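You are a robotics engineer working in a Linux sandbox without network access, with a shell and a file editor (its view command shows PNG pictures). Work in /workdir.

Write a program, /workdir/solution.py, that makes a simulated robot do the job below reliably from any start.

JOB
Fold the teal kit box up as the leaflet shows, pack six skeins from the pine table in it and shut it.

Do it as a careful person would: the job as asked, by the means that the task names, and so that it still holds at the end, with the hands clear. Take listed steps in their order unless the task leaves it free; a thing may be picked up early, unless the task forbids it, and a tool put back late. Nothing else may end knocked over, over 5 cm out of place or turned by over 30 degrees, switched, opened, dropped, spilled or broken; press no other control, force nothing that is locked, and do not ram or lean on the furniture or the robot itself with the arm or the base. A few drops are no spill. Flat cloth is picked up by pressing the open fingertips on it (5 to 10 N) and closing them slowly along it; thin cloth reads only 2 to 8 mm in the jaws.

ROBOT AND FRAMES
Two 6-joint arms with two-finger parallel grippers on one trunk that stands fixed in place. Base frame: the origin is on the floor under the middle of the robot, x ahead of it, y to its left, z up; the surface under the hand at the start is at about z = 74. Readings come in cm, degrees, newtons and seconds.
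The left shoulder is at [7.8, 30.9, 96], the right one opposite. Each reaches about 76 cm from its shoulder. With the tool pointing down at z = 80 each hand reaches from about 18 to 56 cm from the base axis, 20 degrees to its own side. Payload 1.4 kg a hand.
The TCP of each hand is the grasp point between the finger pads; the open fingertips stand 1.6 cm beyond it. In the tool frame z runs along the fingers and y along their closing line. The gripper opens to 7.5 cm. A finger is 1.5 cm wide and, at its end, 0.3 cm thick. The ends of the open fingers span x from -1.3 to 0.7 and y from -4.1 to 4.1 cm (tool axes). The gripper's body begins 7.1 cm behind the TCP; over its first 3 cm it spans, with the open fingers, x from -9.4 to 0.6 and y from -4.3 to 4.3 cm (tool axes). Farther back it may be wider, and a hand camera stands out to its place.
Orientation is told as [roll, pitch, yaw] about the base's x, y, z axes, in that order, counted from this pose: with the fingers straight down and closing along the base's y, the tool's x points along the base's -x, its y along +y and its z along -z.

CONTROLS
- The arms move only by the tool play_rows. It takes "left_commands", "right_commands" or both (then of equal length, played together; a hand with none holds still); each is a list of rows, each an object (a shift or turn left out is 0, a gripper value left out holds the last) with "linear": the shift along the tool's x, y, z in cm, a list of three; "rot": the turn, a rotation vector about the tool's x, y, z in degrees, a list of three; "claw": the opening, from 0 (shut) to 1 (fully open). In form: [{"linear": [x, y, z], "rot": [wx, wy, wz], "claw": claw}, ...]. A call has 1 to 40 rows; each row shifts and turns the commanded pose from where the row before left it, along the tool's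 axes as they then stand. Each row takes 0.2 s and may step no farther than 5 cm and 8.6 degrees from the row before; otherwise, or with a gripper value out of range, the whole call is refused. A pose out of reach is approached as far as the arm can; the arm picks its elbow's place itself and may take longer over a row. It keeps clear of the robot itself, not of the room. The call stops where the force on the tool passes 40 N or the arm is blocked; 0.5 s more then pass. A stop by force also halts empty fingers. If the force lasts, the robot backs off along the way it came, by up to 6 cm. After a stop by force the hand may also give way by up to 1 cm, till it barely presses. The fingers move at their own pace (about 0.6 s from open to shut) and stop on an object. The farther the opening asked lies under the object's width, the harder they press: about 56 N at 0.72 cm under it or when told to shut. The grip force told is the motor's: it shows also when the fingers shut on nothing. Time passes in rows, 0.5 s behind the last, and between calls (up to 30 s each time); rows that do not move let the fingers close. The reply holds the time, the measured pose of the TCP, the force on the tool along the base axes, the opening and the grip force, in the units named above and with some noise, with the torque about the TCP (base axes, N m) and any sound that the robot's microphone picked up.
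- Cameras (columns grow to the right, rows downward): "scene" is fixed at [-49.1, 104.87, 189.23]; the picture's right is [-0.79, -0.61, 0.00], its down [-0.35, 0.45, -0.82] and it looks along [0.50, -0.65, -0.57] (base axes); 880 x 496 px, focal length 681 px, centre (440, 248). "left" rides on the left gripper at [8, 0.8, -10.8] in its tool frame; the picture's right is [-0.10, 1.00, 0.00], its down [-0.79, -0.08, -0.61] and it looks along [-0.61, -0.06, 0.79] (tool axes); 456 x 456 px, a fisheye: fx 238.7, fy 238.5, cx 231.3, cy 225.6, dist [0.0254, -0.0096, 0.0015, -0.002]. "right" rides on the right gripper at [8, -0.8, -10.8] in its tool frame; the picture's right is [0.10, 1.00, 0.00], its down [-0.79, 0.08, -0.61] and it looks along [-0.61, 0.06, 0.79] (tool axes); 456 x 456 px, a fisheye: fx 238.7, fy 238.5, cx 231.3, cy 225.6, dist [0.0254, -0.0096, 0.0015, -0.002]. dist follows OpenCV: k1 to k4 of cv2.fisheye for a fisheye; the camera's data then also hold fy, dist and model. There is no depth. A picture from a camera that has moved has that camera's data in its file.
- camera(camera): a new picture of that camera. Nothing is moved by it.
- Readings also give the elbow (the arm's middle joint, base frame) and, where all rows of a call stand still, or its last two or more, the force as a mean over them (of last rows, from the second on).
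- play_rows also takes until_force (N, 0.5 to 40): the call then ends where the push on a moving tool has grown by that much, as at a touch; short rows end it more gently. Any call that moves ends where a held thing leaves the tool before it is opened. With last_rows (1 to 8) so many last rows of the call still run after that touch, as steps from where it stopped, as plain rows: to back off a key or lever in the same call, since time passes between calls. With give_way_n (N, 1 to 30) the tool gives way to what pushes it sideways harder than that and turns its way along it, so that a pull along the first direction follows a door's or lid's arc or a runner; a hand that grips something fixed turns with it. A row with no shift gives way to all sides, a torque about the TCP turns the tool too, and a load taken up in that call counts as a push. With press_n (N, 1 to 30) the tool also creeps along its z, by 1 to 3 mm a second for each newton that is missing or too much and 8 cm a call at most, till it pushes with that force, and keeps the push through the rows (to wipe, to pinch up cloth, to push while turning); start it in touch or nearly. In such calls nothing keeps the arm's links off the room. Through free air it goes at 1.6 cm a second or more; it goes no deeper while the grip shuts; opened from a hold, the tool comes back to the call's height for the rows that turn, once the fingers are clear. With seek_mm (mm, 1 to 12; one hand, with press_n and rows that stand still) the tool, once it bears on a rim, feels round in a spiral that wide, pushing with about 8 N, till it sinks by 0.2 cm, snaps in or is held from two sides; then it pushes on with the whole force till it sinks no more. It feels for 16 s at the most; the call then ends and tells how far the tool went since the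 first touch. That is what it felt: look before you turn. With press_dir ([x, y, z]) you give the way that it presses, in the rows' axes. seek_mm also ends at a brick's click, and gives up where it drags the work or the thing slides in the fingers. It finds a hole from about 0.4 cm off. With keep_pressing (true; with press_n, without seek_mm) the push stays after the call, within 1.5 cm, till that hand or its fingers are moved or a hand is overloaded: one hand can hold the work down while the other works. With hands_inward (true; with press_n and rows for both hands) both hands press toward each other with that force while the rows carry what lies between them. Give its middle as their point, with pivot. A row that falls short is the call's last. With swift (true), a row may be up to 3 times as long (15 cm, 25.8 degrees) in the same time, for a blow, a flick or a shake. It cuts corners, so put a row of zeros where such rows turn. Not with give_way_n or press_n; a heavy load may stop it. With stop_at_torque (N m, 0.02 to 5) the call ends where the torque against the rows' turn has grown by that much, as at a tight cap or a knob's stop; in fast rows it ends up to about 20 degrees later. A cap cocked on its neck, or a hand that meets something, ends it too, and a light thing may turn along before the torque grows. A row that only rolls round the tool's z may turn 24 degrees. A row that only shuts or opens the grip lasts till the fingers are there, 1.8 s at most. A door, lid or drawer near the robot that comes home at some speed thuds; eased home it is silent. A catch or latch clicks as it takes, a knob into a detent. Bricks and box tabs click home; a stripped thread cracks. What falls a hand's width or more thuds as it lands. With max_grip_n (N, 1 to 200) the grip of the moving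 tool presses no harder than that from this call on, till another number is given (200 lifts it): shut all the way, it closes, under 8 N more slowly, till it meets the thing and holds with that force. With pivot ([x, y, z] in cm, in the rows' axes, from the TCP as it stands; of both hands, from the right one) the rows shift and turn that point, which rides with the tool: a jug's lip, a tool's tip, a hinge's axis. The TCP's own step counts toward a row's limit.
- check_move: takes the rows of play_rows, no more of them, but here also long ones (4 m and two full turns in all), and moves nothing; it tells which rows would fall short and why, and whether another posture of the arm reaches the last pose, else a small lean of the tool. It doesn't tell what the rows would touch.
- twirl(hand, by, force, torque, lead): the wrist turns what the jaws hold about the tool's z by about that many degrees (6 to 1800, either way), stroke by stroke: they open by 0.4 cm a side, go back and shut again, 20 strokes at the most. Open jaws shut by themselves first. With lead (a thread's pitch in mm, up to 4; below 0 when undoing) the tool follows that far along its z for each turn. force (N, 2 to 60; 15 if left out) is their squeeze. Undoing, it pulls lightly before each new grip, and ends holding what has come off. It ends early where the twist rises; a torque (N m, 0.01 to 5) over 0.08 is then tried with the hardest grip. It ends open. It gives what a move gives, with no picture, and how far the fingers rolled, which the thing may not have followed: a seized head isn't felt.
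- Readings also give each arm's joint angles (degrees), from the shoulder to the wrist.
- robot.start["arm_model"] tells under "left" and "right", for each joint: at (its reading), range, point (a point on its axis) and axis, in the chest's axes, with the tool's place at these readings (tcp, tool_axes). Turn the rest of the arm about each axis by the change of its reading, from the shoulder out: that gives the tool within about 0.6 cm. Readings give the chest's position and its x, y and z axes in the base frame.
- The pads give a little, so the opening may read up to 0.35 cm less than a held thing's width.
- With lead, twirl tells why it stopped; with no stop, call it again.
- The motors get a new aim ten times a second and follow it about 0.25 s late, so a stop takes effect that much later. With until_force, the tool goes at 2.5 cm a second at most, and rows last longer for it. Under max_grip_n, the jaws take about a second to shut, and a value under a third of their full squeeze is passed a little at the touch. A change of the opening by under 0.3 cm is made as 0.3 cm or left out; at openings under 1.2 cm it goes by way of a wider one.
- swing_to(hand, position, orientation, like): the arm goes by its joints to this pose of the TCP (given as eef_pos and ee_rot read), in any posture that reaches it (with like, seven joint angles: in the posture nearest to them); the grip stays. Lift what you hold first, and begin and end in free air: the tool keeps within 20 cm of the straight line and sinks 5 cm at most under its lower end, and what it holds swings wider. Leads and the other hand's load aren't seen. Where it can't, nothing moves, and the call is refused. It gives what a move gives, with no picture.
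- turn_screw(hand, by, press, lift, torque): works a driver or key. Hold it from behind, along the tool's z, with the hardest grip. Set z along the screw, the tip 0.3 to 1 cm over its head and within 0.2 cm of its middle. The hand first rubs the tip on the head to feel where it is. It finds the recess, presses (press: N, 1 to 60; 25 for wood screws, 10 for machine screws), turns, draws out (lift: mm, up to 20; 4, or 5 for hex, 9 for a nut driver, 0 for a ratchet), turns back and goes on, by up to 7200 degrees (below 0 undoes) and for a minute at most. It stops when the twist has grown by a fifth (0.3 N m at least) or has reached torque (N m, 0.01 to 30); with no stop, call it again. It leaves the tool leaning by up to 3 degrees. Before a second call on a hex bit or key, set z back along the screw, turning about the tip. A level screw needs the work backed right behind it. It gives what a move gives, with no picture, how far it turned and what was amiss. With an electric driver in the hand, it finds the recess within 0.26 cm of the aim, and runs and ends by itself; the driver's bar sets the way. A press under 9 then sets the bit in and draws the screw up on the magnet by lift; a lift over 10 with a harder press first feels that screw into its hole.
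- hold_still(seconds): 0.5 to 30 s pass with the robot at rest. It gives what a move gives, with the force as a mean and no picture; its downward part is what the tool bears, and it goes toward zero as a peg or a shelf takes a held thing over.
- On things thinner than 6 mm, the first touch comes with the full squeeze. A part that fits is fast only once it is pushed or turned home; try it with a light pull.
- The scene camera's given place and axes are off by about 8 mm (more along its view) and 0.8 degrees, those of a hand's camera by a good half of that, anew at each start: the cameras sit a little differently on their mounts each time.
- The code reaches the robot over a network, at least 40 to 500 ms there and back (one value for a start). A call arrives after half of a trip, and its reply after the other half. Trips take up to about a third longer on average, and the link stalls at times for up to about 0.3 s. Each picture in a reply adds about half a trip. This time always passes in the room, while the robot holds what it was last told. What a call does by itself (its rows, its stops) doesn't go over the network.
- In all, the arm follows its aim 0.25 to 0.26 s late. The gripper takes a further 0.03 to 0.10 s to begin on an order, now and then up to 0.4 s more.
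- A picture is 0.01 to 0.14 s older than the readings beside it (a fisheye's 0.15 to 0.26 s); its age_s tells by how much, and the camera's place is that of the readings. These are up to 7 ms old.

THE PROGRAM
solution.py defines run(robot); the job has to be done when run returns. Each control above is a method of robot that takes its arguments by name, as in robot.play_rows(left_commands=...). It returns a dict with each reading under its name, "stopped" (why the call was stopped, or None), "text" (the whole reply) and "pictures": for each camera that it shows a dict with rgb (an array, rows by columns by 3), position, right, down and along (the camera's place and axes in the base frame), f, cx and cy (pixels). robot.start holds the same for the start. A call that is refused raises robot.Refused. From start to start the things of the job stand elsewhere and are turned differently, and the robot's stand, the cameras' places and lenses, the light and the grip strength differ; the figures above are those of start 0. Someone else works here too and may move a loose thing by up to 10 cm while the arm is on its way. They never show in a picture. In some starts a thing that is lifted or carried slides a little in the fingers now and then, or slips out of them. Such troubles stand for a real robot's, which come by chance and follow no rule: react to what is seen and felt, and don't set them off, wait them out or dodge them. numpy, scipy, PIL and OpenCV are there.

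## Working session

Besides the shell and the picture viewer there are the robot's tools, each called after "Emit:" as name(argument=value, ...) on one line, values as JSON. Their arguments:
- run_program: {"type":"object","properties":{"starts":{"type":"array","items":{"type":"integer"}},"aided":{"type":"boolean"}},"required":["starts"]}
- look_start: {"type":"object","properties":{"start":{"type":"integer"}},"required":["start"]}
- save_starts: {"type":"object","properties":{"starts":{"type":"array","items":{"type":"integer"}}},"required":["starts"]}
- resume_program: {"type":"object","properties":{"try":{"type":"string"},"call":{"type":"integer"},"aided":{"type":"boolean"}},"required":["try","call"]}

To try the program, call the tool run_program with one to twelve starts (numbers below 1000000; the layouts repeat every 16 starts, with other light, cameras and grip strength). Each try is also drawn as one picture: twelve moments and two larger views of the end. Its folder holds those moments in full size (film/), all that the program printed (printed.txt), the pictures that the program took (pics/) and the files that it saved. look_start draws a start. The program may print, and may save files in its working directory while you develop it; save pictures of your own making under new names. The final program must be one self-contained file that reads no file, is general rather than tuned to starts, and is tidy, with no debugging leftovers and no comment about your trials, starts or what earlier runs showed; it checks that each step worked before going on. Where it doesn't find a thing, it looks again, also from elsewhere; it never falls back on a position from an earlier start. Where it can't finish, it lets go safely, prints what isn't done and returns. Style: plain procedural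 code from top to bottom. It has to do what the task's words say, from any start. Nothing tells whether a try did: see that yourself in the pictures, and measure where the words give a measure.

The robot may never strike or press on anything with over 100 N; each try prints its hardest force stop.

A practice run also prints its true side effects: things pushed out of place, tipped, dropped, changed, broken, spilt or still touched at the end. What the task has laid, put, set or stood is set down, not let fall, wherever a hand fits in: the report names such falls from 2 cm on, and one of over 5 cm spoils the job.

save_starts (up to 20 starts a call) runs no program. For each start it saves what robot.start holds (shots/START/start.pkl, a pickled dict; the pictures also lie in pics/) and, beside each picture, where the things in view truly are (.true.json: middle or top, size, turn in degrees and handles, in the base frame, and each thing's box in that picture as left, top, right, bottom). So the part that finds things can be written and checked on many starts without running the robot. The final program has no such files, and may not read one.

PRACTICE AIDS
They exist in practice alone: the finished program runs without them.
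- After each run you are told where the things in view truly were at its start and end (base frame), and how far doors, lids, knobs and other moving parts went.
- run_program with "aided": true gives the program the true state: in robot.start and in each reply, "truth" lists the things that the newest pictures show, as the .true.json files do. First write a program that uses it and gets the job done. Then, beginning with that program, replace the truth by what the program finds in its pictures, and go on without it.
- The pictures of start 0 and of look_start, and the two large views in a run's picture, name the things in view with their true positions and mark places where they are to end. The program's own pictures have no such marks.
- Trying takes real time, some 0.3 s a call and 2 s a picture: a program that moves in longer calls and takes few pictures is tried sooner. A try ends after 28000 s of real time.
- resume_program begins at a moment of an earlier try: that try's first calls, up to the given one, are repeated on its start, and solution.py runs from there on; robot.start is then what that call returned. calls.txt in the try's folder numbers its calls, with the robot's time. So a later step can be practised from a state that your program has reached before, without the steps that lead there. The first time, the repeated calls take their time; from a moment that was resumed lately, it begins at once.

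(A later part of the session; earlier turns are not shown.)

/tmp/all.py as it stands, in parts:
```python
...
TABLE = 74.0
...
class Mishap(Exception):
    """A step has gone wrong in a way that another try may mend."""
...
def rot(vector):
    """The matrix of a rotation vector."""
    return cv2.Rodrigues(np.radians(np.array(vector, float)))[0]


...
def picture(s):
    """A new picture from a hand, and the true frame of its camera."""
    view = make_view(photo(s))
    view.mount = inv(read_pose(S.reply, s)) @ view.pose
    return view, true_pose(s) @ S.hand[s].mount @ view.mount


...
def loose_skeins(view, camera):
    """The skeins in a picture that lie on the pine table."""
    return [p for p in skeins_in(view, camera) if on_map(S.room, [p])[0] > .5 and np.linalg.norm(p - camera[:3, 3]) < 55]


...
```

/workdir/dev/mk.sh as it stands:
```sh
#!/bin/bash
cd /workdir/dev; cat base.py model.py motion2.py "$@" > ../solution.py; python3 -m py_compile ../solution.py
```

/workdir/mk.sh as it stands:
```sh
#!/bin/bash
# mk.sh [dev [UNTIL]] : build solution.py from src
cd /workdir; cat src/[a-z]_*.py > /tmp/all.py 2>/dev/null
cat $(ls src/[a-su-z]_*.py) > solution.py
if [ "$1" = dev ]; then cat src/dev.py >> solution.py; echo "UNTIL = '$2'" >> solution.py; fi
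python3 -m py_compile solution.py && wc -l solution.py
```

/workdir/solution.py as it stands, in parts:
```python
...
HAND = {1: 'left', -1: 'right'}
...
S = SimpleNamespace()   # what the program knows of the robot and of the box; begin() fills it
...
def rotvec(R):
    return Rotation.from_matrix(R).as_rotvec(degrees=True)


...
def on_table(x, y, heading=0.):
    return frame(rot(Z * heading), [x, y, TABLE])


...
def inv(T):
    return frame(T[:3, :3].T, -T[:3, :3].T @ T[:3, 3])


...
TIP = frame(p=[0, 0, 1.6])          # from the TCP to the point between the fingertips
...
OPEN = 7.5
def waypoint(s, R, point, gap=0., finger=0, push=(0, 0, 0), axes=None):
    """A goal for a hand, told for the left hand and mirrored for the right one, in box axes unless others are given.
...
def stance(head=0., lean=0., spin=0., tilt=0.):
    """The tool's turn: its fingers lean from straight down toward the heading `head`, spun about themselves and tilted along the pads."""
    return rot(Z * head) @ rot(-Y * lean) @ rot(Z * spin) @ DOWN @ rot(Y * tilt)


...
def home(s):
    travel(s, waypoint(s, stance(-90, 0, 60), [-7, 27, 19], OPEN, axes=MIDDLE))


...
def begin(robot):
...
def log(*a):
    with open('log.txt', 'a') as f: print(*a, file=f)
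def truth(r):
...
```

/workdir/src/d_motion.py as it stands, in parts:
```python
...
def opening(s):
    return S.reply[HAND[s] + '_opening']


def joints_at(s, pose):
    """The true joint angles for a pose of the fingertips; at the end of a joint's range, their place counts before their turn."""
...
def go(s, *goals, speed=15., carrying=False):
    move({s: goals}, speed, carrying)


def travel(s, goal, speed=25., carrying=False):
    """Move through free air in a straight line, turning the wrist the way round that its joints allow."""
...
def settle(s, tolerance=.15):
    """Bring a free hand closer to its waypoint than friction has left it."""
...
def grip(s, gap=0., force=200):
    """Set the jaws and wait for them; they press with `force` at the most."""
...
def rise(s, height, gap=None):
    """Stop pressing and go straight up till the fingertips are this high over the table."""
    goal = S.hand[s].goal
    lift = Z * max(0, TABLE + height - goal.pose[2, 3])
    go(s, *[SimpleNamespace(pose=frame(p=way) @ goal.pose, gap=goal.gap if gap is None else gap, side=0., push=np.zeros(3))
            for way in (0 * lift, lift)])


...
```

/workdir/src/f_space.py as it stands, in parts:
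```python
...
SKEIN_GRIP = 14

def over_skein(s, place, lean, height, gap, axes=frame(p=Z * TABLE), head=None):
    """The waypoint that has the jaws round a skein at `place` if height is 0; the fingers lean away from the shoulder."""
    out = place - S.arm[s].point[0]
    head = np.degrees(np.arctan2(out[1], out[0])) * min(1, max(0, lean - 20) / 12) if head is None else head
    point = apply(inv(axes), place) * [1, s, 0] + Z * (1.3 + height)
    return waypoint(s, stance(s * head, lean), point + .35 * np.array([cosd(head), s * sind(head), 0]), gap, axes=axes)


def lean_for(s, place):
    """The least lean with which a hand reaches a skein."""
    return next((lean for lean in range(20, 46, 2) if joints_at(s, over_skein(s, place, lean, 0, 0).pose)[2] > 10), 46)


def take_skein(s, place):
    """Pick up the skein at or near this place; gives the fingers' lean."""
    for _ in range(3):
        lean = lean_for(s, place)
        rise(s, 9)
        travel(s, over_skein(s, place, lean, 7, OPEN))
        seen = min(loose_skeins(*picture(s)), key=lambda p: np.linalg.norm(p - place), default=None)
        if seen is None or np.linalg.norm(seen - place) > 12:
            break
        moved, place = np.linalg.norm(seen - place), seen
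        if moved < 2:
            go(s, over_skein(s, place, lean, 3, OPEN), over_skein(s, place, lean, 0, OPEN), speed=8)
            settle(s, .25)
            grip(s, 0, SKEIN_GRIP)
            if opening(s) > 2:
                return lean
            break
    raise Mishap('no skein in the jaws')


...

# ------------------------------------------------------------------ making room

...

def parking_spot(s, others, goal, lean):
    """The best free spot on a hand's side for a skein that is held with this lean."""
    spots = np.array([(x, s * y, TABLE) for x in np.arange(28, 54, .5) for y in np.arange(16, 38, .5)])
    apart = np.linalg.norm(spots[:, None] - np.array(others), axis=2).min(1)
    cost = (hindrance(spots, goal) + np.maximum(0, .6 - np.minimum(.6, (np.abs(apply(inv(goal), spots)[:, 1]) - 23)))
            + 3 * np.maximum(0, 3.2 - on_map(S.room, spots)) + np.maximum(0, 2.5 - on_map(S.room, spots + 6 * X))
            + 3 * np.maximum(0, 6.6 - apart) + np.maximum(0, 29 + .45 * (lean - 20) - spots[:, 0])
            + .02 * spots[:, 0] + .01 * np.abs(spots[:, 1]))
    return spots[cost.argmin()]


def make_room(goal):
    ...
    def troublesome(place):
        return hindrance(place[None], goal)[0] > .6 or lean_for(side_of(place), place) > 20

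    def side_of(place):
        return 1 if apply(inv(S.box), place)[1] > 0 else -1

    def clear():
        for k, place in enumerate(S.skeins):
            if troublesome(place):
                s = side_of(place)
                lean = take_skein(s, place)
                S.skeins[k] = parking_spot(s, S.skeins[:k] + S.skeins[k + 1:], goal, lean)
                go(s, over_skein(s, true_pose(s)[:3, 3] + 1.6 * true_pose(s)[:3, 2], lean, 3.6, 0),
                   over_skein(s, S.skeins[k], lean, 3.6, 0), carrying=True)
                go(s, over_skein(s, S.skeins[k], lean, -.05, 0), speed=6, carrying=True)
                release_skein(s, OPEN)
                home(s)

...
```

```bash
cd /workdir && cat runs/057_start0/log.txt | cut -c1-260; cat dev/e9.py dev/e11.py
```

```text
1 travel:560<home:602 L -7.12,27.15,19.09 e-0.1,0.1,0.1 F0,-0,2 o7.5 | box 45.6,-8.0,74.1,23.0,0.0 
2 travel:560<home:602 R -6.87,26.62,18.87 e0.1,-0.4,-0.1 F-0,0,-0 o7.5 | 
3 travel:560<calibrate:679 L -0.94,5.97,19.78 e0.1,-0.0,-0.2 F-0,-0,1 o7.5 | 
5 travel:560<calibrate:679 L 1.05,3.40,17.80 e-0.0,0.0,-0.2 F-0,0,0 o7.5 | 
7 travel:560<calibrate:679 L 6.87,6.13,15.97 e-0.0,0.0,-0.0 F-0,1,2 o7.5 | 
9 travel:560<calibrate:679 L -4.11,13.20,15.88 e-0.2,-0.4,-0.1 F1,0,-2 o7.5 | 
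11 travel:560<calibrate:679 L 0.01,7.17,10.04 e0.3,-0.2,0.0 F-0,0,-0 o7.5 | 
13 travel:560<calibrate:679 L -0.82,11.12,13.85 e-0.0,0.2,-0.1 F-0,1,1 o7.5 | 
15 travel:560<calibrate:679 L 3.24,19.10,15.84 e0.1,0.1,-0.2 F-0,0,0 o7.5 | 
17 travel:560<home:602 L 3.35,35.45,19.05 e-0.1,-0.1,0.0 F-0,0,0 o7.5 | 
18 travel:560<calibrate:679 R -5.79,-3.41,19.75 e-0.2,-0.1,-0.2 F-0,-0,2 o7.5 | 
20 travel:560<calibrate:679 R 3.43,-8.66,18.25 e-0.3,0.1,0.2 F0,-0,0 o7.5 | 
22 travel:560<calibrate:679 R 5.18,-2.29,16.02 e0.1,0.2,0.0 F0,-0,-1 o7.5 | 
24 travel:560<calibrate:679 R -7.38,-6.13,16.07 e0.1,0.3,0.1 F-0,-0,2 o7.5 | 
26 travel:560<calibrate:679 R -0.06,-7.23,10.00 e0.2,0.1,-0.0 F-0,-0,-0 o7.5 | 
28 travel:560<calibrate:679 R -3.37,-5.44,14.02 e0.0,0.1,0.0 F0,-0,-0 o7.5 | 
30 travel:560<calibrate:679 R -7.45,2.49,16.01 e-0.1,-0.0,0.0 F-0,0,1 o7.5 | 
32 travel:560<home:602 R -20.31,13.00,18.98 e-0.1,0.1,-0.0 F-0,-0,2 o7.5 | 
   CAL [7, 7] 0.25 45.4,-8.2,22.6 -0.1,0.6,-0.6,-3.5,0.1,-1.2,-1.6,0.1,0.2 0.1,0.7,0.4,-1.8,0.7,-5.6,-0.6,0.3,0.3
33 travel:560<find_skeins:731 L 2.26,33.16,18.91 e-0.1,0.4,-0.1 F0,-1,2 o7.5 | 
35 travel:560<home:602 L 1.18,37.98,19.16 e0.1,0.3,0.2 F-0,-1,0 o7.5 | 
36 travel:560<find_skeins:731 R -15.61,9.62,19.15 e-0.3,-0.0,0.1 F0,-0,0 o7.5 | 
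38 travel:560<home:602 R -19.77,12.19,19.34 e-0.1,-0.0,0.3 F0,0,-3 o7.5 | 
   SKEINS 34.9,-28.8 42.2,-30.4 44.9,18.1 52.5,-27.7 52.9,16.2 66.5,16.2
39 rise:594<take_skein:787 L 1.16,38.01,19.15 e0.0,0.4,0.1 F-0,-1,0 o7.5 | 
40 travel:560<take_skein:788 L 10.04,24.85,8.33 e0.1,0.5,0.0 F-0,-0,1 o7.5 | 
42 rise:594<take_skein:787 L 9.98,24.92,8.90 e0.1,0.6,-0.1 F-0,-0,1 o7.5 | 
43 travel:560<take_skein:788 L 4.62,25.82,8.20 e0.1,0.5,-0.1 F-0,-0,1 o7.5 | 
45 take_skein:794<clear L 4.35,26.09,1.19 e-0.1,0.7,-0.1 F-0,-0,1 o7.5 | 
46 settle:572<take_skein:795 L 4.15,25.93,0.98 e-0.3,0.5,-0.3 F-1,-0,2 o7.5 | 
47 settle:572<take_skein:795 L 4.67,25.29,1.24 e0.2,-0.1,-0.1 F-1,-0,2 o7.5 | 
48 grip:579<take_skein:796 L 4.68,25.14,1.22 e0.2,-0.2,-0.1 F-1,0,2 o4.7 | 
49 clear:857<work L -3.98,31.89,4.99 e0.2,0.2,0.1 F0,-0,-2 o4.7 | 
50 clear:859<work L -4.31,32.26,2.87 e-0.1,0.5,1.6 F4,-4,-23 o4.7 | 
   TEXT ["left hand out of reach, approached as far as the arm can: row 3 (row 3: the arm would meet the robot's body; short by 0.9 cm and 0.0 degrees)"]
   BACKOFF Mishap('a hand fell short')
51 rise:594<back_off:747 L -4.32,32.26,2.86 e-0.0,0.0,-0.0 F0,-0,-1 o4.7 | 
   TEXT ["left hand out of reach, approached as far as the arm can: row 1 (row 1: the arm would meet the robot's body; short by 0.5 cm and 1.0 degrees)"]
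GAVE UP Mishap('a hand fell short')

def run(robot):
    begin(robot); rebox()
    unhold(-1); park(-1); go(1, mat(1, [-4, 14, 20], -90, 20, 0, 4)); rebox(); grab_front(1, 7.8, 36, (32, 0, 0))
    go(-1, mat(-1, [4, 20, 18], -90, 30, 30, 7.5))
    raise_lid(-1, 44); twist_wing(-1, 110); let_wing(-1, 110); go(-1, mat(-1, [8, 16, 22], -90, 20, 60, 4)); rebox(); mark('wing60')
    nip_wing(-1, 44, 1.7); rebox(); mark('wingR')
    twist_flap(-1, 135, way=-180); rebox(); mark('flap')
    nip_flap(-1); mark('nipped')

def corner(s, D, phi, u, r, y=1., side=20, f=None, gap=None, lam=None):
    b = min(D - 5, 88); F = panel_frames(dict(back=b, lid=D - b, flap=phi))
    p1 = apply(F['lid'], [24.4 - u, y, -.15]); p2 = apply(F['flap'], [24.4 + r, y, -.05])
    d = p1 - p2
    lam = np.degrees(np.arctan2(d[2], d[0])) if lam is None else lam
    f = max(0, .146 * np.radians(phi - 57) / r * 100) if f is None else f
    push = f * F['flap'][:3, 2] + (1 + f * max(0, -cosd(phi))) * F['lid'][:3, 2]
    return turned(mat(s, p1, -90, side, 0, np.linalg.norm(d) if gap is None else gap, 1), [0, 1, 0], -lam, p1, push)

def tuck(s, b0=44, y=3.):
    H = [HAND[s]]
    t = lambda x, z, lean: turned(mat(s, [x, y, z], -90, 25, 0, 7.5, 1), [0, 1, 0], -lean, [x, 0, z])
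    x, z = 6.9 + 17.5 * cosd(b0) + 1.5, 17.5 * sind(b0)
    go(s, [t(x - 3, z + 9, 10), t(x, z + 5, 5), t(x + .3, z - 1.8, 5)])
    k = lambda D, lam, u, gap: corner(s, D, 57, u, 2.4, y, 25, 0, gap, lam)
    go(s, [k(b0 + 6, 5, 2.2, 7.5), k(70, 0, 1.8, 7.5), k(90, -10, 1.4, 7.5)], speed=10)
    S['box'] = frame(p=[36, 0, 74])
    move(**{HAND[s]: k(115, -22, .9, 7.5), HAND[-s]: mat(-s, [-6.5, 7.8, 2.7], -90, 36, 0, 0, 0, (0, 0, -2))}, speed=5); rebox(); go(s, k(115, -22, .9, 7.5)); say('up', H)
    go(s, k(115, -22, .9, 3.1), speed=5); say('over', H); shot(H[0], 'over')
    go(s, corner(s, 115, 85, 2.0, 2.4, y, 25), speed=4); say('85', H)
    go(s, corner(s, 115, 98, 2.8, 2.4, y, 25), speed=4); say('98', H); mark('bent')
    w = lambda d, gap: mat(-s, [-6.5, 7.8 + d * sind(36), 2.7 + d * cosd(36)], -90, 36, 0, gap)
    go(-s, [w(0, 0), w(0, 1.8), w(0, 1.8), w(5, 1.8), mat(-s, [-4, 17, 8], -90, 45, 0, 1.8)], speed=8); say('let go', H)
    v = lambda x, y_, z, f=0: mat(-s, [x, y_ + 1.5, z], -90, 58, 0, 0, 0, (-f, 0, 0)) if 0 else turned(mat(-s, [x, y_ + 1.5, z], -90, 58, 0, 0, 0, (-f, 0, 0)), [0, 0, 1], 14 * s, [x, -s * (y_ + 1.5), z])
    go(-s, [v(10, 12, 8), v(10, 1, 3)], speed=12); go(-s, v(7.3, 0, 2.8, 1), speed=4); say('behind'); shot(HAND[-s]); mark('behind')

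def tuck2(s, y=3.):
    H = [HAND[s]]
    v = lambda x, y_, z, f=0: turned(mat(-s, [x, y_ + 1.5, z], -90, 58, 0, 0, 0, (-f, 0, 0)), [0, 0, 1], 14 * s, [x, -s * (y_ + 1.5), z])
    for D, phi, u, r, f, g in ((130, 105, 3.2, 3., 4, 3), (145, 112, 4, 3.3, 6, 5), (145, 112, 4, 3.3, 8, 6), (152, 112, 4.3, 3.3, 8, 6), (158, 112, 4.5, 3.2, 8, 6), (164, 112, 4.5, 2.6, 8, 6), (170, 105, 4.5, 1.8, 6, 5)):
        w = corner(s, D, phi, u, r, y, 25, f); w['push'] = S['box'][:3, :3] @ (f * np.array([-cosd(D), 0, -sind(D)]) + np.array([-sind(D), 0, cosd(D)]))
        move(**{HAND[s]: w, HAND[-s]: v(7.3, 0, 2.8, g)}, speed=5); say(D); log('   near', apply(inv(S['box']) @ true_pose(HAND[s]), TIP - [0, s * S['r'][HAND[s] + '_opening'] / 2, 0]))
    shot('scene'); shot(H[0])
    move(**{HAND[s]: corner(s, 171, 90, 4, 1.3, y, 25, 0, 7.5, 0), HAND[-s]: v(7.3, 0, 2.8, 1)}, speed=5); say('open')
    p = lambda z, f: mat(s, [-3.5, y, z], -90, 25, 0, 7.5, 1, (0, 0, -f))
    go(s, [p(6, 2), p(5, 6)], speed=4); say('home'); wait(6); say('home')
    go(s, [p(5, 0), p(6, 0)], speed=3); say('up'); go(s, p(14, 0)); say('up')
    go(-s, [v(10, 1, 3), v(10, 12, 9)]); say('free'); wait(10); say('10 s'); shot(H[0]); shot(HAND[-s]); wait(30); say('40 s')

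def run(robot):
    begin(robot)
    tuck2(-1); mark('closed')
```

```bash
cd /workdir && cat dev/coll.py; ls runs/057_start0/film; python3 - <<'E'
import json,glob
for k in range(16):
    best={}
    for f in glob.glob(f'shots/{k}/pics/*.true.json'):
        d=json.load(open(f))
        for t in (d if isinstance(d,list) else d.get('things',d.get('truth',[]))):
            if t['name']=='skein': best[tuple(round(v) for v in t['centre'][:2])]=1
            if t['name']=='teal kit box': b=t['centre'][:2]+[t['yaw']+90]
    print(k,b,sorted(best))
E
```

```text
# dev only: sphere model of the arms, clearance logging and a dry robot
def hand_spheres(gap):
    out = []
    for d in (0.15, 1, 2, 3, 4, 5.2, 6.5, 7.5):
        t = np.interp(d, [0, 2, 4, 5.5, 8], [.3, .7, 1.4, 2.6, 2.7]); w = np.interp(d, [0, 2, 4, 6, 7, 8], [1.4, 3, 5, 8.5, 10, 10])
        for x in np.linspace(.7 - t / 2, .7 - w + t / 2, 5):
            out += [(x, s * (gap / 2 + t / 2), 1.6 - d, t / 2, 0) for s in (1, -1)]
    out += [(x, y, -8.4, 1.3, 1) for x in np.linspace(-8.1, -.7, 5) for y in (-3, -1, 1, 3)]
    out += [(-4.4, 0, z, 3., 1) for z in (-11, -13, -15, -17, -19)]
    out += [(x, 0, -11.5, 1.2, 2) for x in (0, 2, 4, 6)] + [(9, 0, -12.2, 2.9, 2)]
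    return np.array(out)
def spheres(h, q, gap):
    T, p, a = fk(S['arm'][h], q, True)
    H = hand_spheres(gap); H[:, :3] = apply(T, H[:, :3])
    w = apply(T, [-4.4, 0, 0]); w = w + T[:3, 2] * ((p[4] - w) @ T[:3, 2])
    c = lambda i: p[i] + a[i] * ((w - p[i]) @ a[i])
    out5 = a[4] * np.sign(a[4] @ (p[4] - w))
    more = [np.r_[w + out5 * d, 3.3, 3] for d in (0, 4, 6.5)] + [np.r_[c(3) + (c(2) - c(3)) * s, 3.8, 4] for s in np.linspace(0, 1, 8)]
    return np.r_[H, more]
PART = ['finger', 'body', 'cam', 'j5', 'forearm']
def clearance(qs, gaps):
    A, B = [spheres(h, qs[h], gaps[h]) for h in HANDS]
    D = np.linalg.norm(A[:, None, :3] - B[None, :, :3], axis=2) - A[:, None, 3] - B[None, :, 3]
    i, j = np.unravel_index(D.argmin(), D.shape)
    out = {'hands': (D.min(), PART[int(A[i, 4])] + '/' + PART[int(B[j, 4])])}
    for h, X in zip(HANDS, (A, B)):
        X = X[X[:, 4] > 0]; z = X[:, 2] - X[:, 3] - TABLE
        out['table' + h[0]] = (z.min(), PART[int(X[z.argmin(), 4])])
    for h, X in zip(HANDS, (A, B)):
        d = np.linalg.norm(np.maximum(np.abs(X[:, :3] - [PLAT[0] - 15, 0, PLAT[1] - 2.5]) - [15, 38, 2.5], 0), axis=1) - X[:, 3]
        out['plat' + h[0]] = (d.min(), PART[int(X[d.argmin(), 4])])
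    return out
PLAT = (15., 90.)
class Dry:
    def __init__(s, start):
        s.start = start; s.r = dict(start); s.arm = {h: arm_of(start, h) for h in HANDS}
        s.T = {h: read_pose(start, h) for h in HANDS}; s.q = {h: joints(start, h) for h in HANDS}
        s.r.update(text='', stopped=None)
    def play_rows(s, **k):
        s.r = dict(s.r)
        for h in HANDS:
            for row in k.get(h + '_commands', []):
                s.T[h] = s.T[h] @ frame(from_rotvec(row.get('rot', [0, 0, 0])), row.get('linear', [0, 0, 0])); s.r[h + '_opening'] = row['claw'] * 7.5
            s.q[h] = ik(s.arm[h], s.T[h], S['q'][h])[0]
            s.r[h + '_eef_pos'] = s.T[h][:3, 3]; s.r[h + '_ee_rot'] = Rot.from_matrix(s.T[h][:3, :3] @ DOWN).as_euler('xyz', degrees=True)
            s.r[h + '_joint angles'] = np.insert(s.q[h], 2, 0)
        return s.r
    def hold_still(s, **k): return s.r
    def camera(s, camera): return dict(s.r, pictures={camera: None})
def panel_points(angles, skip=('floor',)):
    F = panel_frames(angles); out = []
    for n, (par, _, _, poly) in PANELS.items():
        if n in skip: continue
        poly = np.array(poly, np.float32); lo, hi = poly.min(0), poly.max(0)
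        g = np.array([(x, y) for x in np.linspace(lo[0], hi[0], int((hi[0] - lo[0]) / .7) + 2) for y in np.linspace(lo[1], hi[1], int((hi[1] - lo[1]) / .7) + 2)
                      if cv2.pointPolygonTest(poly, (float(x), float(y)), True) > -.05])
        p = apply(F[n], np.c_[g, np.full(len(g), .125)])
        out.append(p[p[:, 2] > .6])
    return np.concatenate(out)
def best_holder(s, track, angles, xr=(-2, 6), yr=(-4, 8), n=1500, seed=0, z=0.):
    """track: list of (q, gap) of the other hand."""
    from scipy.spatial import cKDTree
    h = HAND[s]; o = HAND[-s]; rng = np.random.default_rng(seed)
    O = np.concatenate([spheres(o, q, g) for q, g in track[::max(1, len(track) // 14)]])
    tree = cKDTree(np.concatenate([apply(S['box'], panel_points(a)) for a in angles]))
    arm = S['arm'][h]
    def score(v):
        w = mat(s, [v[0], v[1], z], v[2], v[3], v[4]); q, e = ik(arm, w['T'] @ frame(p=-TIP), None, 25)
        if e > .1: return -9 - e, None
        X = spheres(h, q, 0)
        hands = (np.linalg.norm(X[:, None, :3] - O[None, :, :3], axis=2) - X[:, None, 3] - O[None, :, 3]).min()
        box = (tree.query(X[:, :3])[0] - X[:, 3]).min()
        Y = X[X[:, 4] > 0]; tab = (Y[:, 2] - Y[:, 3] - TABLE).min()
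        lim = np.minimum(q - arm['range'][:, 0], arm['range'][:, 1] - q).min()
        plat = (np.linalg.norm(np.maximum(np.abs(X[:, :3] - [0, 0, 87.5]) - [15, 38, 2.5], 0), axis=1) - X[:, 3]).min()
        return min(hands - 3.5, (box - .5) * 2, tab - 3, (lim - 6) / 3, plat - 4.5) - v[3] * .01, (hands, box, tab, lim, plat)
    lo = np.array([xr[0], yr[0], -180, 0, -180]); hi = np.array([xr[1], yr[1], 180, 38, 180])
    best = (-99, None, None)
    for i in range(n):
        v = rng.uniform(lo, hi) if i < n // 3 else np.clip(best[1] + rng.normal(size=5) * [1, 1, 15, 4, 15] * rng.choice([.3, 1]), lo, hi)
        sc, info = score(v)
        if sc > best[0]: best = (sc, v, info)
    print('holder', s, np.round(best[1], 1), 'hands/box/table/lim/plat', np.round(best[2], 1))
def record(s, fn):
    track = []; old = globals()['command_for']
    def rec(h, w):
        G = old(h, w)
        if h == HAND[s]: track.append((S['q'][h].copy(), w['gap']))
        return G
    globals()['command_for'] = rec
    fn(); globals()['command_for'] = old
    return track
00_0s.png
01_7s.png
02_21s.png
03_26s.png
04_32s.png
05_38s.png
06_51s.png
07_56s.png
08_62s.png
09_68s.png
10_81s.png
11_84s.png
0 [45.6, -8.0, 23.0] [(35, -28), (42, -30), (45, 18), (53, -28), (53, 16), (67, 16)]
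1 [37.3, -3.4, 9.0] [(36, 20), (37, -27), (44, -26), (45, 20), (52, -22), (58, 21)]
2 [32.5, -4.9, -7.0] [(27, -29), (32, 15), (37, -28), (41, 16), (48, -28), (62, 9)]
3 [39.6, -1.9, -20.0] [(28, 21), (29, -20), (41, -25), (48, 21), (51, -26), (70, 11)]
4 [41.4, -5.2, -28.0] [(39, -27), (45, 18), (47, -34), (56, -32), (62, 11), (65, 3)]
5 [47.1, -2.3, 2.0] [(29, -29), (31, 13), (38, -24), (44, 18), (52, -23), (54, 18)]
6 [32.4, -3.8, -6.0] [(30, 15), (32, -28), (40, -28), (43, 18), (47, -33), (62, 11)]
7 [38.8, 3.0, 2.0] [(23, -21), (30, 23), (31, -20), (39, 24), (47, -24), (48, 26)]
8 [36.8, -2.6, 5.0] [(28, -31), (35, 17), (36, -33), (44, 15), (46, -31), (54, 17)]
9 [46.7, -0.7, 0.0] [(36, -21), (42, -28), (47, 21), (50, -31), (55, 19), (65, 22)]
10 [31.9, 6.9, -5.0] [(22, -16), (37, -20), (37, 27), (45, -22), (45, 26), (55, 25)]
11 [37.2, 6.8, -1.0] [(27, -16), (30, 32), (38, -16), (39, 32), (49, -16), (50, 27)]
12 [43.7, -4.8, 8.0] [(27, -27), (37, 18), (38, -29), (48, 18), (50, -34), (61, 16)]
13 [39.3, -2.9, 9.0] [(28, -26), (28, 21), (39, -27), (44, 20), (48, -27), (54, 24)]
14 [37.6, -0.9, 9.0] [(29, 19), (30, -23), (39, -24), (40, 20), (47, -22), (53, 20)]
15 [43.9, 3.3, 10.0] [(29, -17), (35, 26), (38, -23), (44, 26), (49, -24), (56, 26)]
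```

View /workdir/runs/057_start0/film.png

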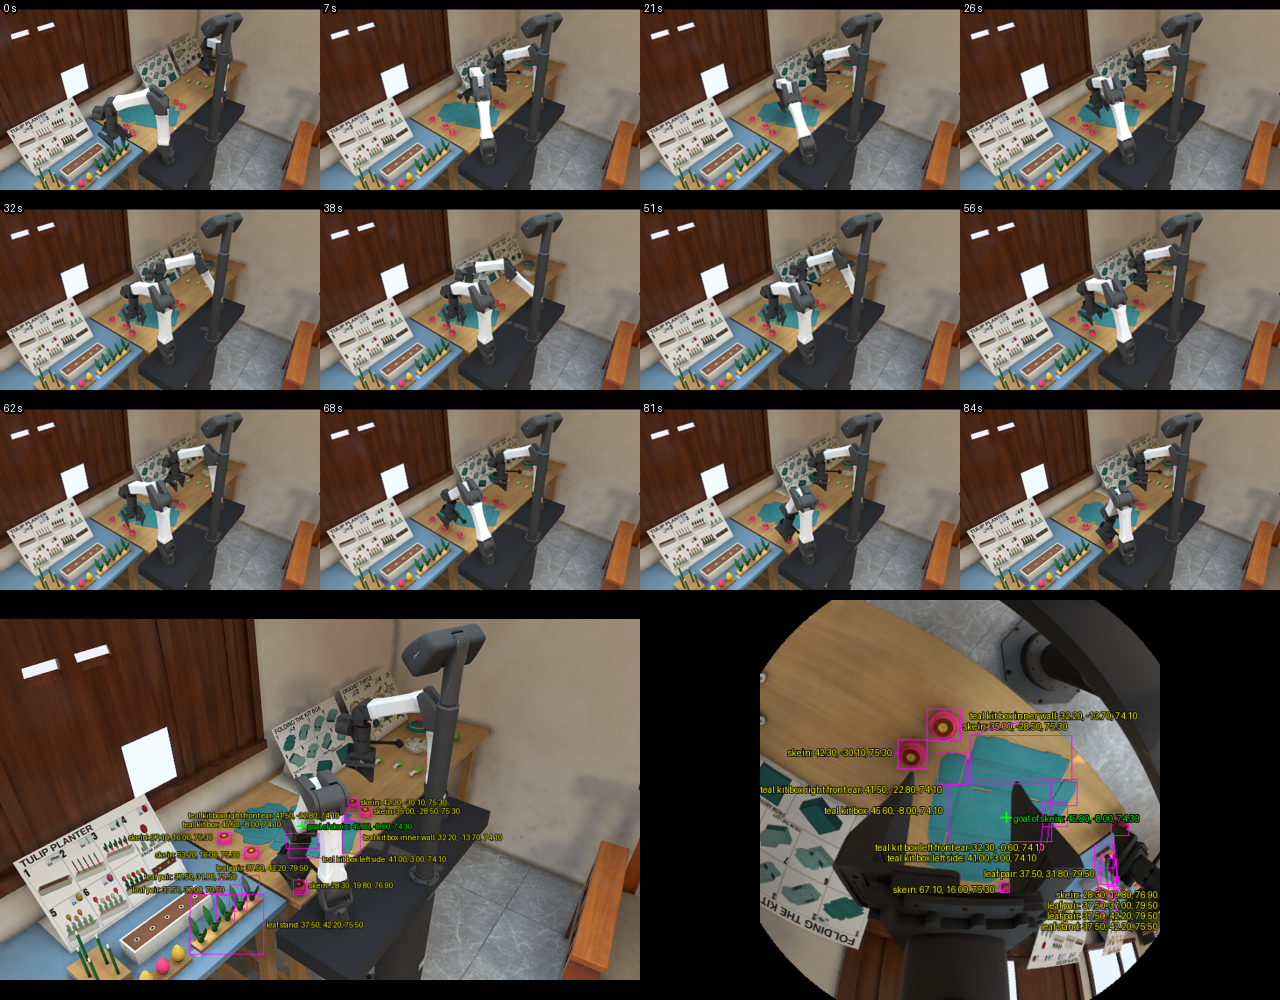

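```bash
cd /workdir && cat > exp.sh <<'E'
#!/bin/bash
# exp.sh FILE : dev build with FILE appended (its run() overrides)
cd /workdir; ./mk.sh dev >/dev/null; cat $1 >> solution.py; python3 -m py_compile solution.py && wc -l solution.py
E
chmod +x exp.sh; mkdir -p x; cat > x/plat.py <<'E'
def run(robot):
    begin(robot); truth(robot.start)
    for s in HAND: home(s)
    s = 1
    for y in (16, 26):
      for lean in (0, 10, 20):
        out = []
        for head in (0, -30, -60, -90, -120):
          for z in (1.3, 6):
            T = S.hand[s].sent; rows = []
            for x in np.arange(36, 17, -.5):
                G = waypoint(s, stance(head, lean), [x, y, z], OPEN, axes=on_table(0, 0)).pose @ inv(TIP)
                D = inv(T) @ G; T = G
                rows.append({'linear': D[:3, 3].tolist(), 'rot': rotvec(D[:3, :3]).tolist(), 'claw': 1.})
            r = robot.check_move(left_commands=rows)
            if (y, lean, head, z) == (16, 0, 0, 1.3): log(r)
            import re
            m = re.search(r'rows? (\d+)', r['text'])
            out.append((head, z, 36 - .5 * (int(m.group(1)) - 1) if m else None))
        log(y, lean, out)
E
./exp.sh x/plat.py
```

```text
1222 solution.py
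```

Emit:
run_program(starts=[7], aided=true)

```text
start 7: the program ran to its end; ended at 11 s after 62 calls; force stops 0; side effects: none; picture: runs/058_start7/film.png
truly, at the start (base frame, cm): teal kit box middle [38.8, 3.0, 74.1], turned -88.0 degrees; skein middle [23.3, -20.6, 75.3], turned -82.0 degrees; teal kit box inside top [39.0, 3.0, 74.3], turned -88.0 degrees; skein middle [47.6, 26.2, 75.3], turned -132.0 degrees; skein middle [30.4, 23.2, 75.3], turned -168.0 degrees; skein middle [47.4, -24.0, 75.3], turned 50.0 degrees; skein middle [39.3, 24.1, 75.3], turned -139.0 degrees; skein middle [30.8, -19.7, 75.3], turned -31.0 degrees; teal kit box right front ear middle [29.7, -9.3, 74.1], turned to -0.0 degrees (shut 90.0, open 0.0); teal kit box right side middle [39.2, -9.0, 74.1], turned to 0.0 degrees (shut 90.0, open 0.0); teal kit box left side middle [38.5, 15.0, 74.1], turned to 0.0 degrees (shut 90.0, open 0.0); teal kit box left front ear middle [29.0, 14.7, 74.1], turned to -0.0 degrees (shut 90.0, open 0.0); teal kit box front wall middle [29.5, 2.7, 74.1], turned to -0.0 degrees (shut 90.0, open 0.0); teal kit box wall top middle [26.8, 2.7, 74.1], turned to -0.0 degrees (shut 90.0, open 0.0); teal kit box inner wall middle [24.2, 2.6, 74.1], turned to -0.0 degrees (shut 90.0, open 0.0); teal kit box right back ear middle [48.4, -8.7, 74.1], turned to 0.0 degrees (shut 90.0, open 0.0)
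truly, at the end (base frame, cm): teal kit box middle [38.8, 3.0, 74.1], turned -88.0 degrees; skein middle [23.3, -20.6, 75.3], turned -82.0 degrees; teal kit box inside top [39.0, 3.0, 74.3], turned -88.0 degrees; skein middle [47.6, 26.2, 75.3], turned -132.0 degrees; skein middle [30.4, 23.2, 75.3], turned -168.0 degrees; skein middle [47.4, -24.0, 75.3], turned 50.0 degrees; skein middle [39.3, 24.1, 75.3], turned -139.0 degrees; skein middle [30.8, -19.7, 75.3], turned -31.0 degrees; leaf pair middle [27.5, 41.8, 79.5], turned 0.0 degrees; teal kit box left front ear middle [29.0, 14.7, 74.1], turned to -0.0 degrees (shut 90.0, open 0.0); teal kit box left side middle [38.5, 15.0, 74.1], turned to 0.0 degrees (shut 90.0, open 0.0); leaf pair middle [27.5, 47.0, 79.5], turned 0.0 degrees; teal kit box right front ear middle [29.7, -9.3, 74.1], turned to -0.0 degrees (shut 90.0, open 0.0); teal kit box right side middle [39.2, -9.0, 74.1], turned to 0.0 degrees (shut 90.0, open 0.0); teal kit box left back ear middle [47.7, 15.3, 74.1], turned to 0.0 degrees (shut 90.0, open 0.0); leaf pair middle [27.5, 52.2, 79.5], turned 0.0 degrees
truly, parts that move: teal kit box right front ear turns from 90 (shut) to 0 (open) degrees: -0 at the start, -0 to -0 on the way, -0 at the end; teal kit box right side turns from 90 (shut) to 0 (open) degrees: 0 at the start, 0 to 0 on the way, 0 at the end; teal kit box left side turns from 90 (shut) to 0 (open) degrees: 0 at the start, 0 to 0 on the way, 0 at the end; teal kit box left front ear turns from 90 (shut) to 0 (open) degrees: -0 at the start, -0 to -0 on the way, -0 at the end; teal kit box front wall turns from 90 (shut) to 0 (open) degrees: -0 at the start, -0 to -0 on the way, -0 at the end; teal kit box wall top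 turns from 90 (shut) to 0 (open) degrees: -0 at the start, -0 to -0 on the way, -0 at the end; teal kit box inner wall turns from 90 (shut) to 0 (open) degrees: -0 at the start, -0 to -0 on the way, -0 at the end; teal kit box right back ear turns from 90 (shut) to 0 (open) degrees: 0 at the start, 0 to 0 on the way, 0 at the end
```

```bash
cd /workdir && cat runs/058_start7/log.txt | cut -c1-900
```

```text
1 travel:560<home:602 L -6.92,27.19,19.10 e0.1,0.2,0.1 F-0,-0,0 o7.5 | box 38.8,3.0,74.1,2.0,0.0 
2 travel:560<home:602 R -6.92,27.17,19.07 e0.1,0.2,0.1 F-0,-0,-0 o7.5 | 
{'stopped': None, 'text': 'every row is in reach', 'every row is in reach': '', 'truth': [{'name': 'teal kit box', 'centre': [38.8, 3.0, 74.1], 'size': [19.3, 13.8, 0.3], 'yaw': -88.0, 'tilt': 0, 'foot_top_z': [74.0, 74.3]}, {'name': 'skein', 'centre': [23.3, -20.6, 75.3], 'size': [4.8, 4.7, 2.7], 'yaw': -82.0, 'tilt': 0, 'foot_top_z': [74.0, 76.7]}, {'name': 'teal kit box inside', 'top': [39.0, 3.0, 74.3], 'size': [16.6, 10.1], 'yaw': -88.0}, {'name': 'skein', 'centre': [47.6, 26.2, 75.3], 'size': [4.8, 4.7, 2.7], 'yaw': -132.0, 'tilt': 0, 'foot_top_z': [74.0, 76.7]}, {'name': 'skein', 'centre': [30.4, 23.2, 75.3], 'size': [4.8, 4.7, 2.7], 'yaw': -168.0, 'tilt': 0, 'foot_top_z': [74.0, 76.7]}, {'name': 'skein', 'centre': [47.4, -24.0, 75.3], 'size': [4.8, 4.7, 2.7], 'yaw': 50.0, 'tilt': 0, 'foot_top_z': [74.0, 76.7]}, {'name': 'skein', 'centre': [39.3, 24.1, 75.3], 'size': [4.8, 4.7, 2.
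16 0 [(0, 1.3, None), (0, 6, None), (-30, 1.3, 19.5), (-30, 6, 19.0), (-60, 1.3, 21.5), (-60, 6, 21.0), (-90, 1.3, 22.0), (-90, 6, 21.5), (-120, 1.3, 26.0), (-120, 6, 24.0)]
16 10 [(0, 1.3, 26.5), (0, 6, 17.5), (-30, 1.3, 25.0), (-30, 6, 20.0), (-60, 1.3, 22.0), (-60, 6, 21.5), (-90, 1.3, 22.0), (-90, 6, 21.5), (-120, 1.3, 25.0), (-120, 6, 22.5)]
16 20 [(0, 1.3, 30.5), (0, 6, 18.5), (-30, 1.3, 28.5), (-30, 6, 21.5), (-60, 1.3, 23.0), (-60, 6, 22.0), (-90, 1.3, 22.0), (-90, 6, 21.5), (-120, 1.3, 24.0), (-120, 6, 21.5)]
26 0 [(0, 1.3, 19.5), (0, 6, 21.5), (-30, 1.3, 19.5), (-30, 6, 20.0), (-60, 1.3, 21.5), (-60, 6, 21.0), (-90, 1.3, 22.0), (-90, 6, 21.5), (-120, 1.3, 26.0), (-120, 6, 24.0)]
26 10 [(0, 1.3, 26.5), (0, 6, 22.5), (-30, 1.3, 24.0), (-30, 6, 21.0), (-60, 1.3, 22.5), (-60, 6, 21.5), (-90, 1.3, 22.0), (-90, 6, 21.5), (-120, 1.3, 25.0), (-120, 6, 22.5)]
26 20 [(0, 1.3, 30.5), (0, 6, 23.5), (-30, 1.3, 28.5), (-30, 6, 21.5), (-60, 1.3, 23.0), (-60, 6, 22.0), (-90, 1.3, 22.0), (-90, 6, 21.5), (-120, 1.3, 24.0), (-120, 6, 21.5)]
```

```bash
cd /workdir && python3 - <<'E'
p='src/f_space.py'; t=open(p).read()
a=t.index("def over_skein"); b=t.index("# ------------------------------------------------------------------ making room")
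t=t[:a]+'''def over_skein(s, place, height, gap):
    """The waypoint that has the jaws round a skein at `place` if height is 0.

    Near the robot the hand stands upright, to keep its camera off the robot's body; far out it leans as much as it must.
    """
    def leaning(lean, z):
        out = (place - S.arm[s].point[0]) * [1, s, 0]
        turn = rot(Z * np.degrees(np.arctan2(out[1], out[0])) * np.clip((lean - 20) / 12, 0, 1))
        return waypoint(s, turn @ stance(0, lean), place * [1, s, 0] + turn @ [.35, 0, TABLE + 1.3 + z], gap, axes=np.eye(4))

    lean = np.clip(2.5 * (place[0] - 27), -6, 20)
    while lean < 46 and joints_at(s, leaning(lean, 0).pose)[2] < 10:
        lean += 2
    return leaning(lean, height)


def take_skein(s, place):
    """Pick up the skein that lies at or near this place."""
    for _ in range(3):
        travel(s, over_skein(s, place, 7, OPEN))
        seen = min(loose_skeins(*picture(s)), key=lambda p: np.linalg.norm(p - place), default=None)
        if seen is None or np.linalg.norm(seen - place) > 12:
            break
        moved, place = np.linalg.norm(seen - place), seen
        if moved < 2:
            go(s, over_skein(s, place, 3, OPEN), over_skein(s, place, 0, OPEN), speed=8)
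            settle(s, .3)
            grip(s, 0, SKEIN_GRIP)
            if opening(s) > 2:
                return go(s, over_skein(s, place, 3.3, 0), speed=10, carrying=True)
            break
    raise Mishap('no skein in the jaws')


def release_skein(s, gap):
    if opening(s) < 2:
        raise Mishap('the skein has slipped')
    grip(s, gap)
    rise(s, 9)


'''+t[b:]
t=t.replace("def parking_spot(s, others, goal, lean):","def parking_spot(s, others, goal):").replace(''' for a skein that is held with this lean."""''',''' for a skein."""''')
t=t.replace("""3 * np.maximum(0, 6.6 - apart) + np.maximum(0, 29 + .45 * (lean - 20) - spots[:, 0])
            + .02 * spots[:, 0] + .01 * np.abs(spots[:, 1]))""","""3 * np.maximum(0, 6.6 - apart) + .02 * np.abs(spots[:, 0] - 30) + .01 * np.abs(spots[:, 1]))""")
t=t.replace("np.arange(28, 54, .5)","np.arange(25, 56, .5)")
t=t.replace("lean_for(side_of(place), place) > 20","place[0] > 57")
a=t.index("                lean = take_skein(s, place)"); b=t.index("                release_skein(s, OPEN)")
t=t[:a]+'''                take_skein(s, place)
                S.skeins[k] = parking_spot(s, S.skeins[:k] + S.skeins[k + 1:], goal)
                go(s, over_skein(s, S.skeins[k], 3.6, 0), carrying=True)
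                go(s, over_skein(s, S.skeins[k], -.05, 0), speed=6, carrying=True)
'''+t[b:]
open(p,'w').write(t)
E
./mk.sh dev
```

```text
1201 solution.py
```

Emit:
run_program(starts=[0,3], aided=true)

```text
start 0: the program ran to its end; ended at 120 s after 71 calls; force stops 0; side effects: none; picture: runs/059_start0/film.png
truly, at the start (base frame, cm): teal kit box middle [45.6, -8.0, 74.1], turned -67.0 degrees; skein middle [35.0, -28.5, 75.3], turned -88.0 degrees; teal kit box inside top [45.8, -8.0, 74.3], turned -67.0 degrees; skein middle [45.0, 17.9, 75.3], turned 171.0 degrees; skein middle [42.3, -30.1, 75.3], turned -27.0 degrees; skein middle [53.2, 16.0, 75.3], turned -110.0 degrees; skein middle [52.6, -27.5, 75.3], turned 31.0 degrees; skein middle [67.1, 16.0, 75.3], turned -102.0 degrees; leaf pair middle [37.5, 42.2, 79.5], turned 0.0 degrees; leaf pair middle [37.5, 47.4, 79.5], turned 0.0 degrees; leaf pair middle [37.5, 37.0, 79.5], turned 0.0 degrees; leaf pair middle [37.5, 52.6, 79.5], turned 0.0 degrees; leaf stand middle [37.5, 42.2, 75.5], turned -90.0 degrees; leaf pair middle [37.5, 31.8, 79.5], turned 0.0 degrees; white planter middle [49.5, 54.5, 76.7], turned -90.0 degrees; long flipper middle [34.2, -68.0, 74.9], turned -94.0 degrees
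truly, at the end (base frame, cm): teal kit box middle [45.6, -8.0, 74.1], turned -67.0 degrees; skein middle [29.2, 19.5, 75.3], turned 171.0 degrees; teal kit box inside top [45.8, -8.0, 74.3], turned -67.0 degrees; skein middle [36.4, 19.6, 75.3], turned -110.0 degrees; skein middle [42.3, -30.1, 75.3], turned -27.0 degrees; skein middle [35.0, -28.5, 75.3], turned -88.0 degrees; skein middle [67.1, 16.0, 75.3], turned -102.0 degrees; leaf pair middle [37.5, 31.8, 79.5], turned 0.0 degrees; leaf pair middle [37.5, 37.0, 79.5], turned 0.0 degrees; leaf pair middle [37.5, 42.2, 79.5], turned 0.0 degrees; teal kit box right front ear middle [41.5, -22.8, 74.1], turned to -0.0 degrees (shut 90.0, open 0.0); leaf stand middle [37.5, 42.2, 75.5], turned -90.0 degrees; teal kit box inner wall middle [32.2, -13.7, 74.1], turned to -0.0 degrees (shut 90.0, open 0.0); teal kit box wall top middle [34.6, -12.7, 74.1], turned to -0.0 degrees (shut 90.0, open 0.0); teal kit box front wall middle [37.1, -11.6, 74.1], turned to -0.0 degrees (shut 90.0, open 0.0); leaf pair middle [37.5, 47.4, 79.5], turned 0.0 degrees
truly, parts that move: teal kit box left side turns from 90 (shut) to 0 (open) degrees: 0 at the start, 0 to 0 on the way, 0 at the end; teal kit box right front ear turns from 90 (shut) to 0 (open) degrees: -0 at the start, -0 to -0 on the way, -0 at the end; teal kit box inner wall turns from 90 (shut) to 0 (open) degrees: -0 at the start, -0 to -0 on the way, -0 at the end; teal kit box wall top turns from 90 (shut) to 0 (open) degrees: -0 at the start, -0 to -0 on the way, -0 at the end; teal kit box front wall turns from 90 (shut) to 0 (open) degrees: -0 at the start, -0 to -0 on the way, -0 at the end; teal kit box left front ear turns from 90 (shut) to 0 (open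) degrees: -0 at the start, -0 to -0 on the way, -0 at the end; teal kit box left back ear turns from 90 (shut) to 0 (open) degrees: 0 at the start, 0 to 0 on the way, 0 at the end; teal kit box right side turns from 90 (shut) to 0 (open) degrees: 0 at the start, 0 to 0 on the way, 0 at the end
GAVE UP Mishap('stopped in row 9 (left hand): the arm was blocked; the commanded pose is now the measured one')

start 3: the program ran to its end; ended at 139 s after 97 calls; force stops 0; side effects: none; picture: runs/059_start3/film.png
truly, at the start (base frame, cm): teal kit box middle [39.6, -1.9, 74.1], turned -110.0 degrees; skein middle [29.2, -20.4, 75.3], turned -94.0 degrees; teal kit box inside top [39.7, -1.9, 74.3], turned -110.0 degrees; skein middle [50.9, -26.3, 75.3], turned 29.0 degrees; skein middle [28.3, 20.6, 75.3], turned -148.0 degrees; skein middle [40.6, -24.9, 75.3], turned -34.0 degrees; skein middle [48.2, 21.3, 75.3], turned -133.0 degrees; skein middle [69.5, 10.7, 75.3], turned -111.0 degrees; leaf pair middle [32.5, 52.4, 79.5], turned 0.0 degrees; leaf pair middle [32.5, 47.2, 79.5], turned 0.0 degrees; leaf pair middle [32.5, 57.6, 79.5], turned 0.0 degrees; leaf pair middle [32.5, 42.0, 79.5], turned 0.0 degrees; leaf stand middle [32.5, 47.2, 75.5], turned -90.0 degrees; teal kit box right side middle [35.5, -13.2, 74.1], turned to 0.0 degrees (shut 90.0, open 0.0); leaf pair middle [32.5, 36.8, 79.5], turned 0.0 degrees; teal kit box right back ear middle [44.2, -16.3, 74.1], turned to 0.0 degrees (shut 90.0, open 0.0)
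truly, at the end (base frame, cm): teal kit box middle [39.6, -1.9, 74.1], turned -110.0 degrees; skein middle [29.7, 24.6, 75.3], turned -149.0 degrees; teal kit box inside top [39.7, -1.9, 74.3], turned -110.0 degrees; skein middle [29.6, -24.3, 75.3], turned -94.0 degrees; skein middle [48.2, 21.3, 75.3], turned -133.0 degrees; skein middle [40.6, -24.9, 75.3], turned -34.0 degrees; skein middle [69.5, 10.7, 75.3], turned -111.0 degrees; skein middle [50.9, -26.3, 75.3], turned 29.0 degrees; leaf pair middle [32.5, 36.8, 79.5], turned 0.0 degrees; leaf pair middle [32.5, 42.0, 79.5], turned 0.0 degrees; teal kit box left front ear middle [34.6, 12.6, 74.1], turned to -0.0 degrees (shut 90.0, open 0.0); leaf pair middle [32.5, 47.2, 79.5], turned 0.0 degrees; teal kit box right side middle [35.5, -13.2, 74.1], turned to 0.0 degrees (shut 90.0, open 0.0); leaf stand middle [32.5, 47.2, 75.5], turned -90.0 degrees; teal kit box right back ear middle [44.2, -16.3, 74.1], turned to 0.0 degrees (shut 90.0, open 0.0); teal kit box right front ear middle [26.6, -10.0, 74.1], turned to -0.0 degrees (shut 90.0, open 0.0)
truly, parts that move: teal kit box right side turns from 90 (shut) to 0 (open) degrees: 0 at the start, 0 to 0 on the way, 0 at the end; teal kit box right back ear turns from 90 (shut) to 0 (open) degrees: 0 at the start, 0 to 0 on the way, 0 at the end; teal kit box right front ear turns from 90 (shut) to 0 (open) degrees: -0 at the start, -0 to -0 on the way, -0 at the end; teal kit box left front ear turns from 90 (shut) to 0 (open) degrees: -0 at the start, -0 to -0 on the way, -0 at the end; teal kit box back wall turns from 90 (shut) to 0 (open) degrees: -0 at the start, -0 to -0 on the way, -0 at the end; teal kit box left side turns from 90 (shut) to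 0 (open) degrees: 0 at the start, 0 to 0 on the way, 0 at the end; teal kit box front wall turns from 90 (shut) to 0 (open) degrees: -0 at the start, -0 to -0 on the way, -0 at the end; teal kit box wall top turns from 90 (shut) to 0 (open) degrees: -0 at the start, -0 to -0 on the way, -0 at the end
GAVE UP Mishap('stopped in row 9 (left hand): the arm was blocked; the commanded pose is now the measured one')
```

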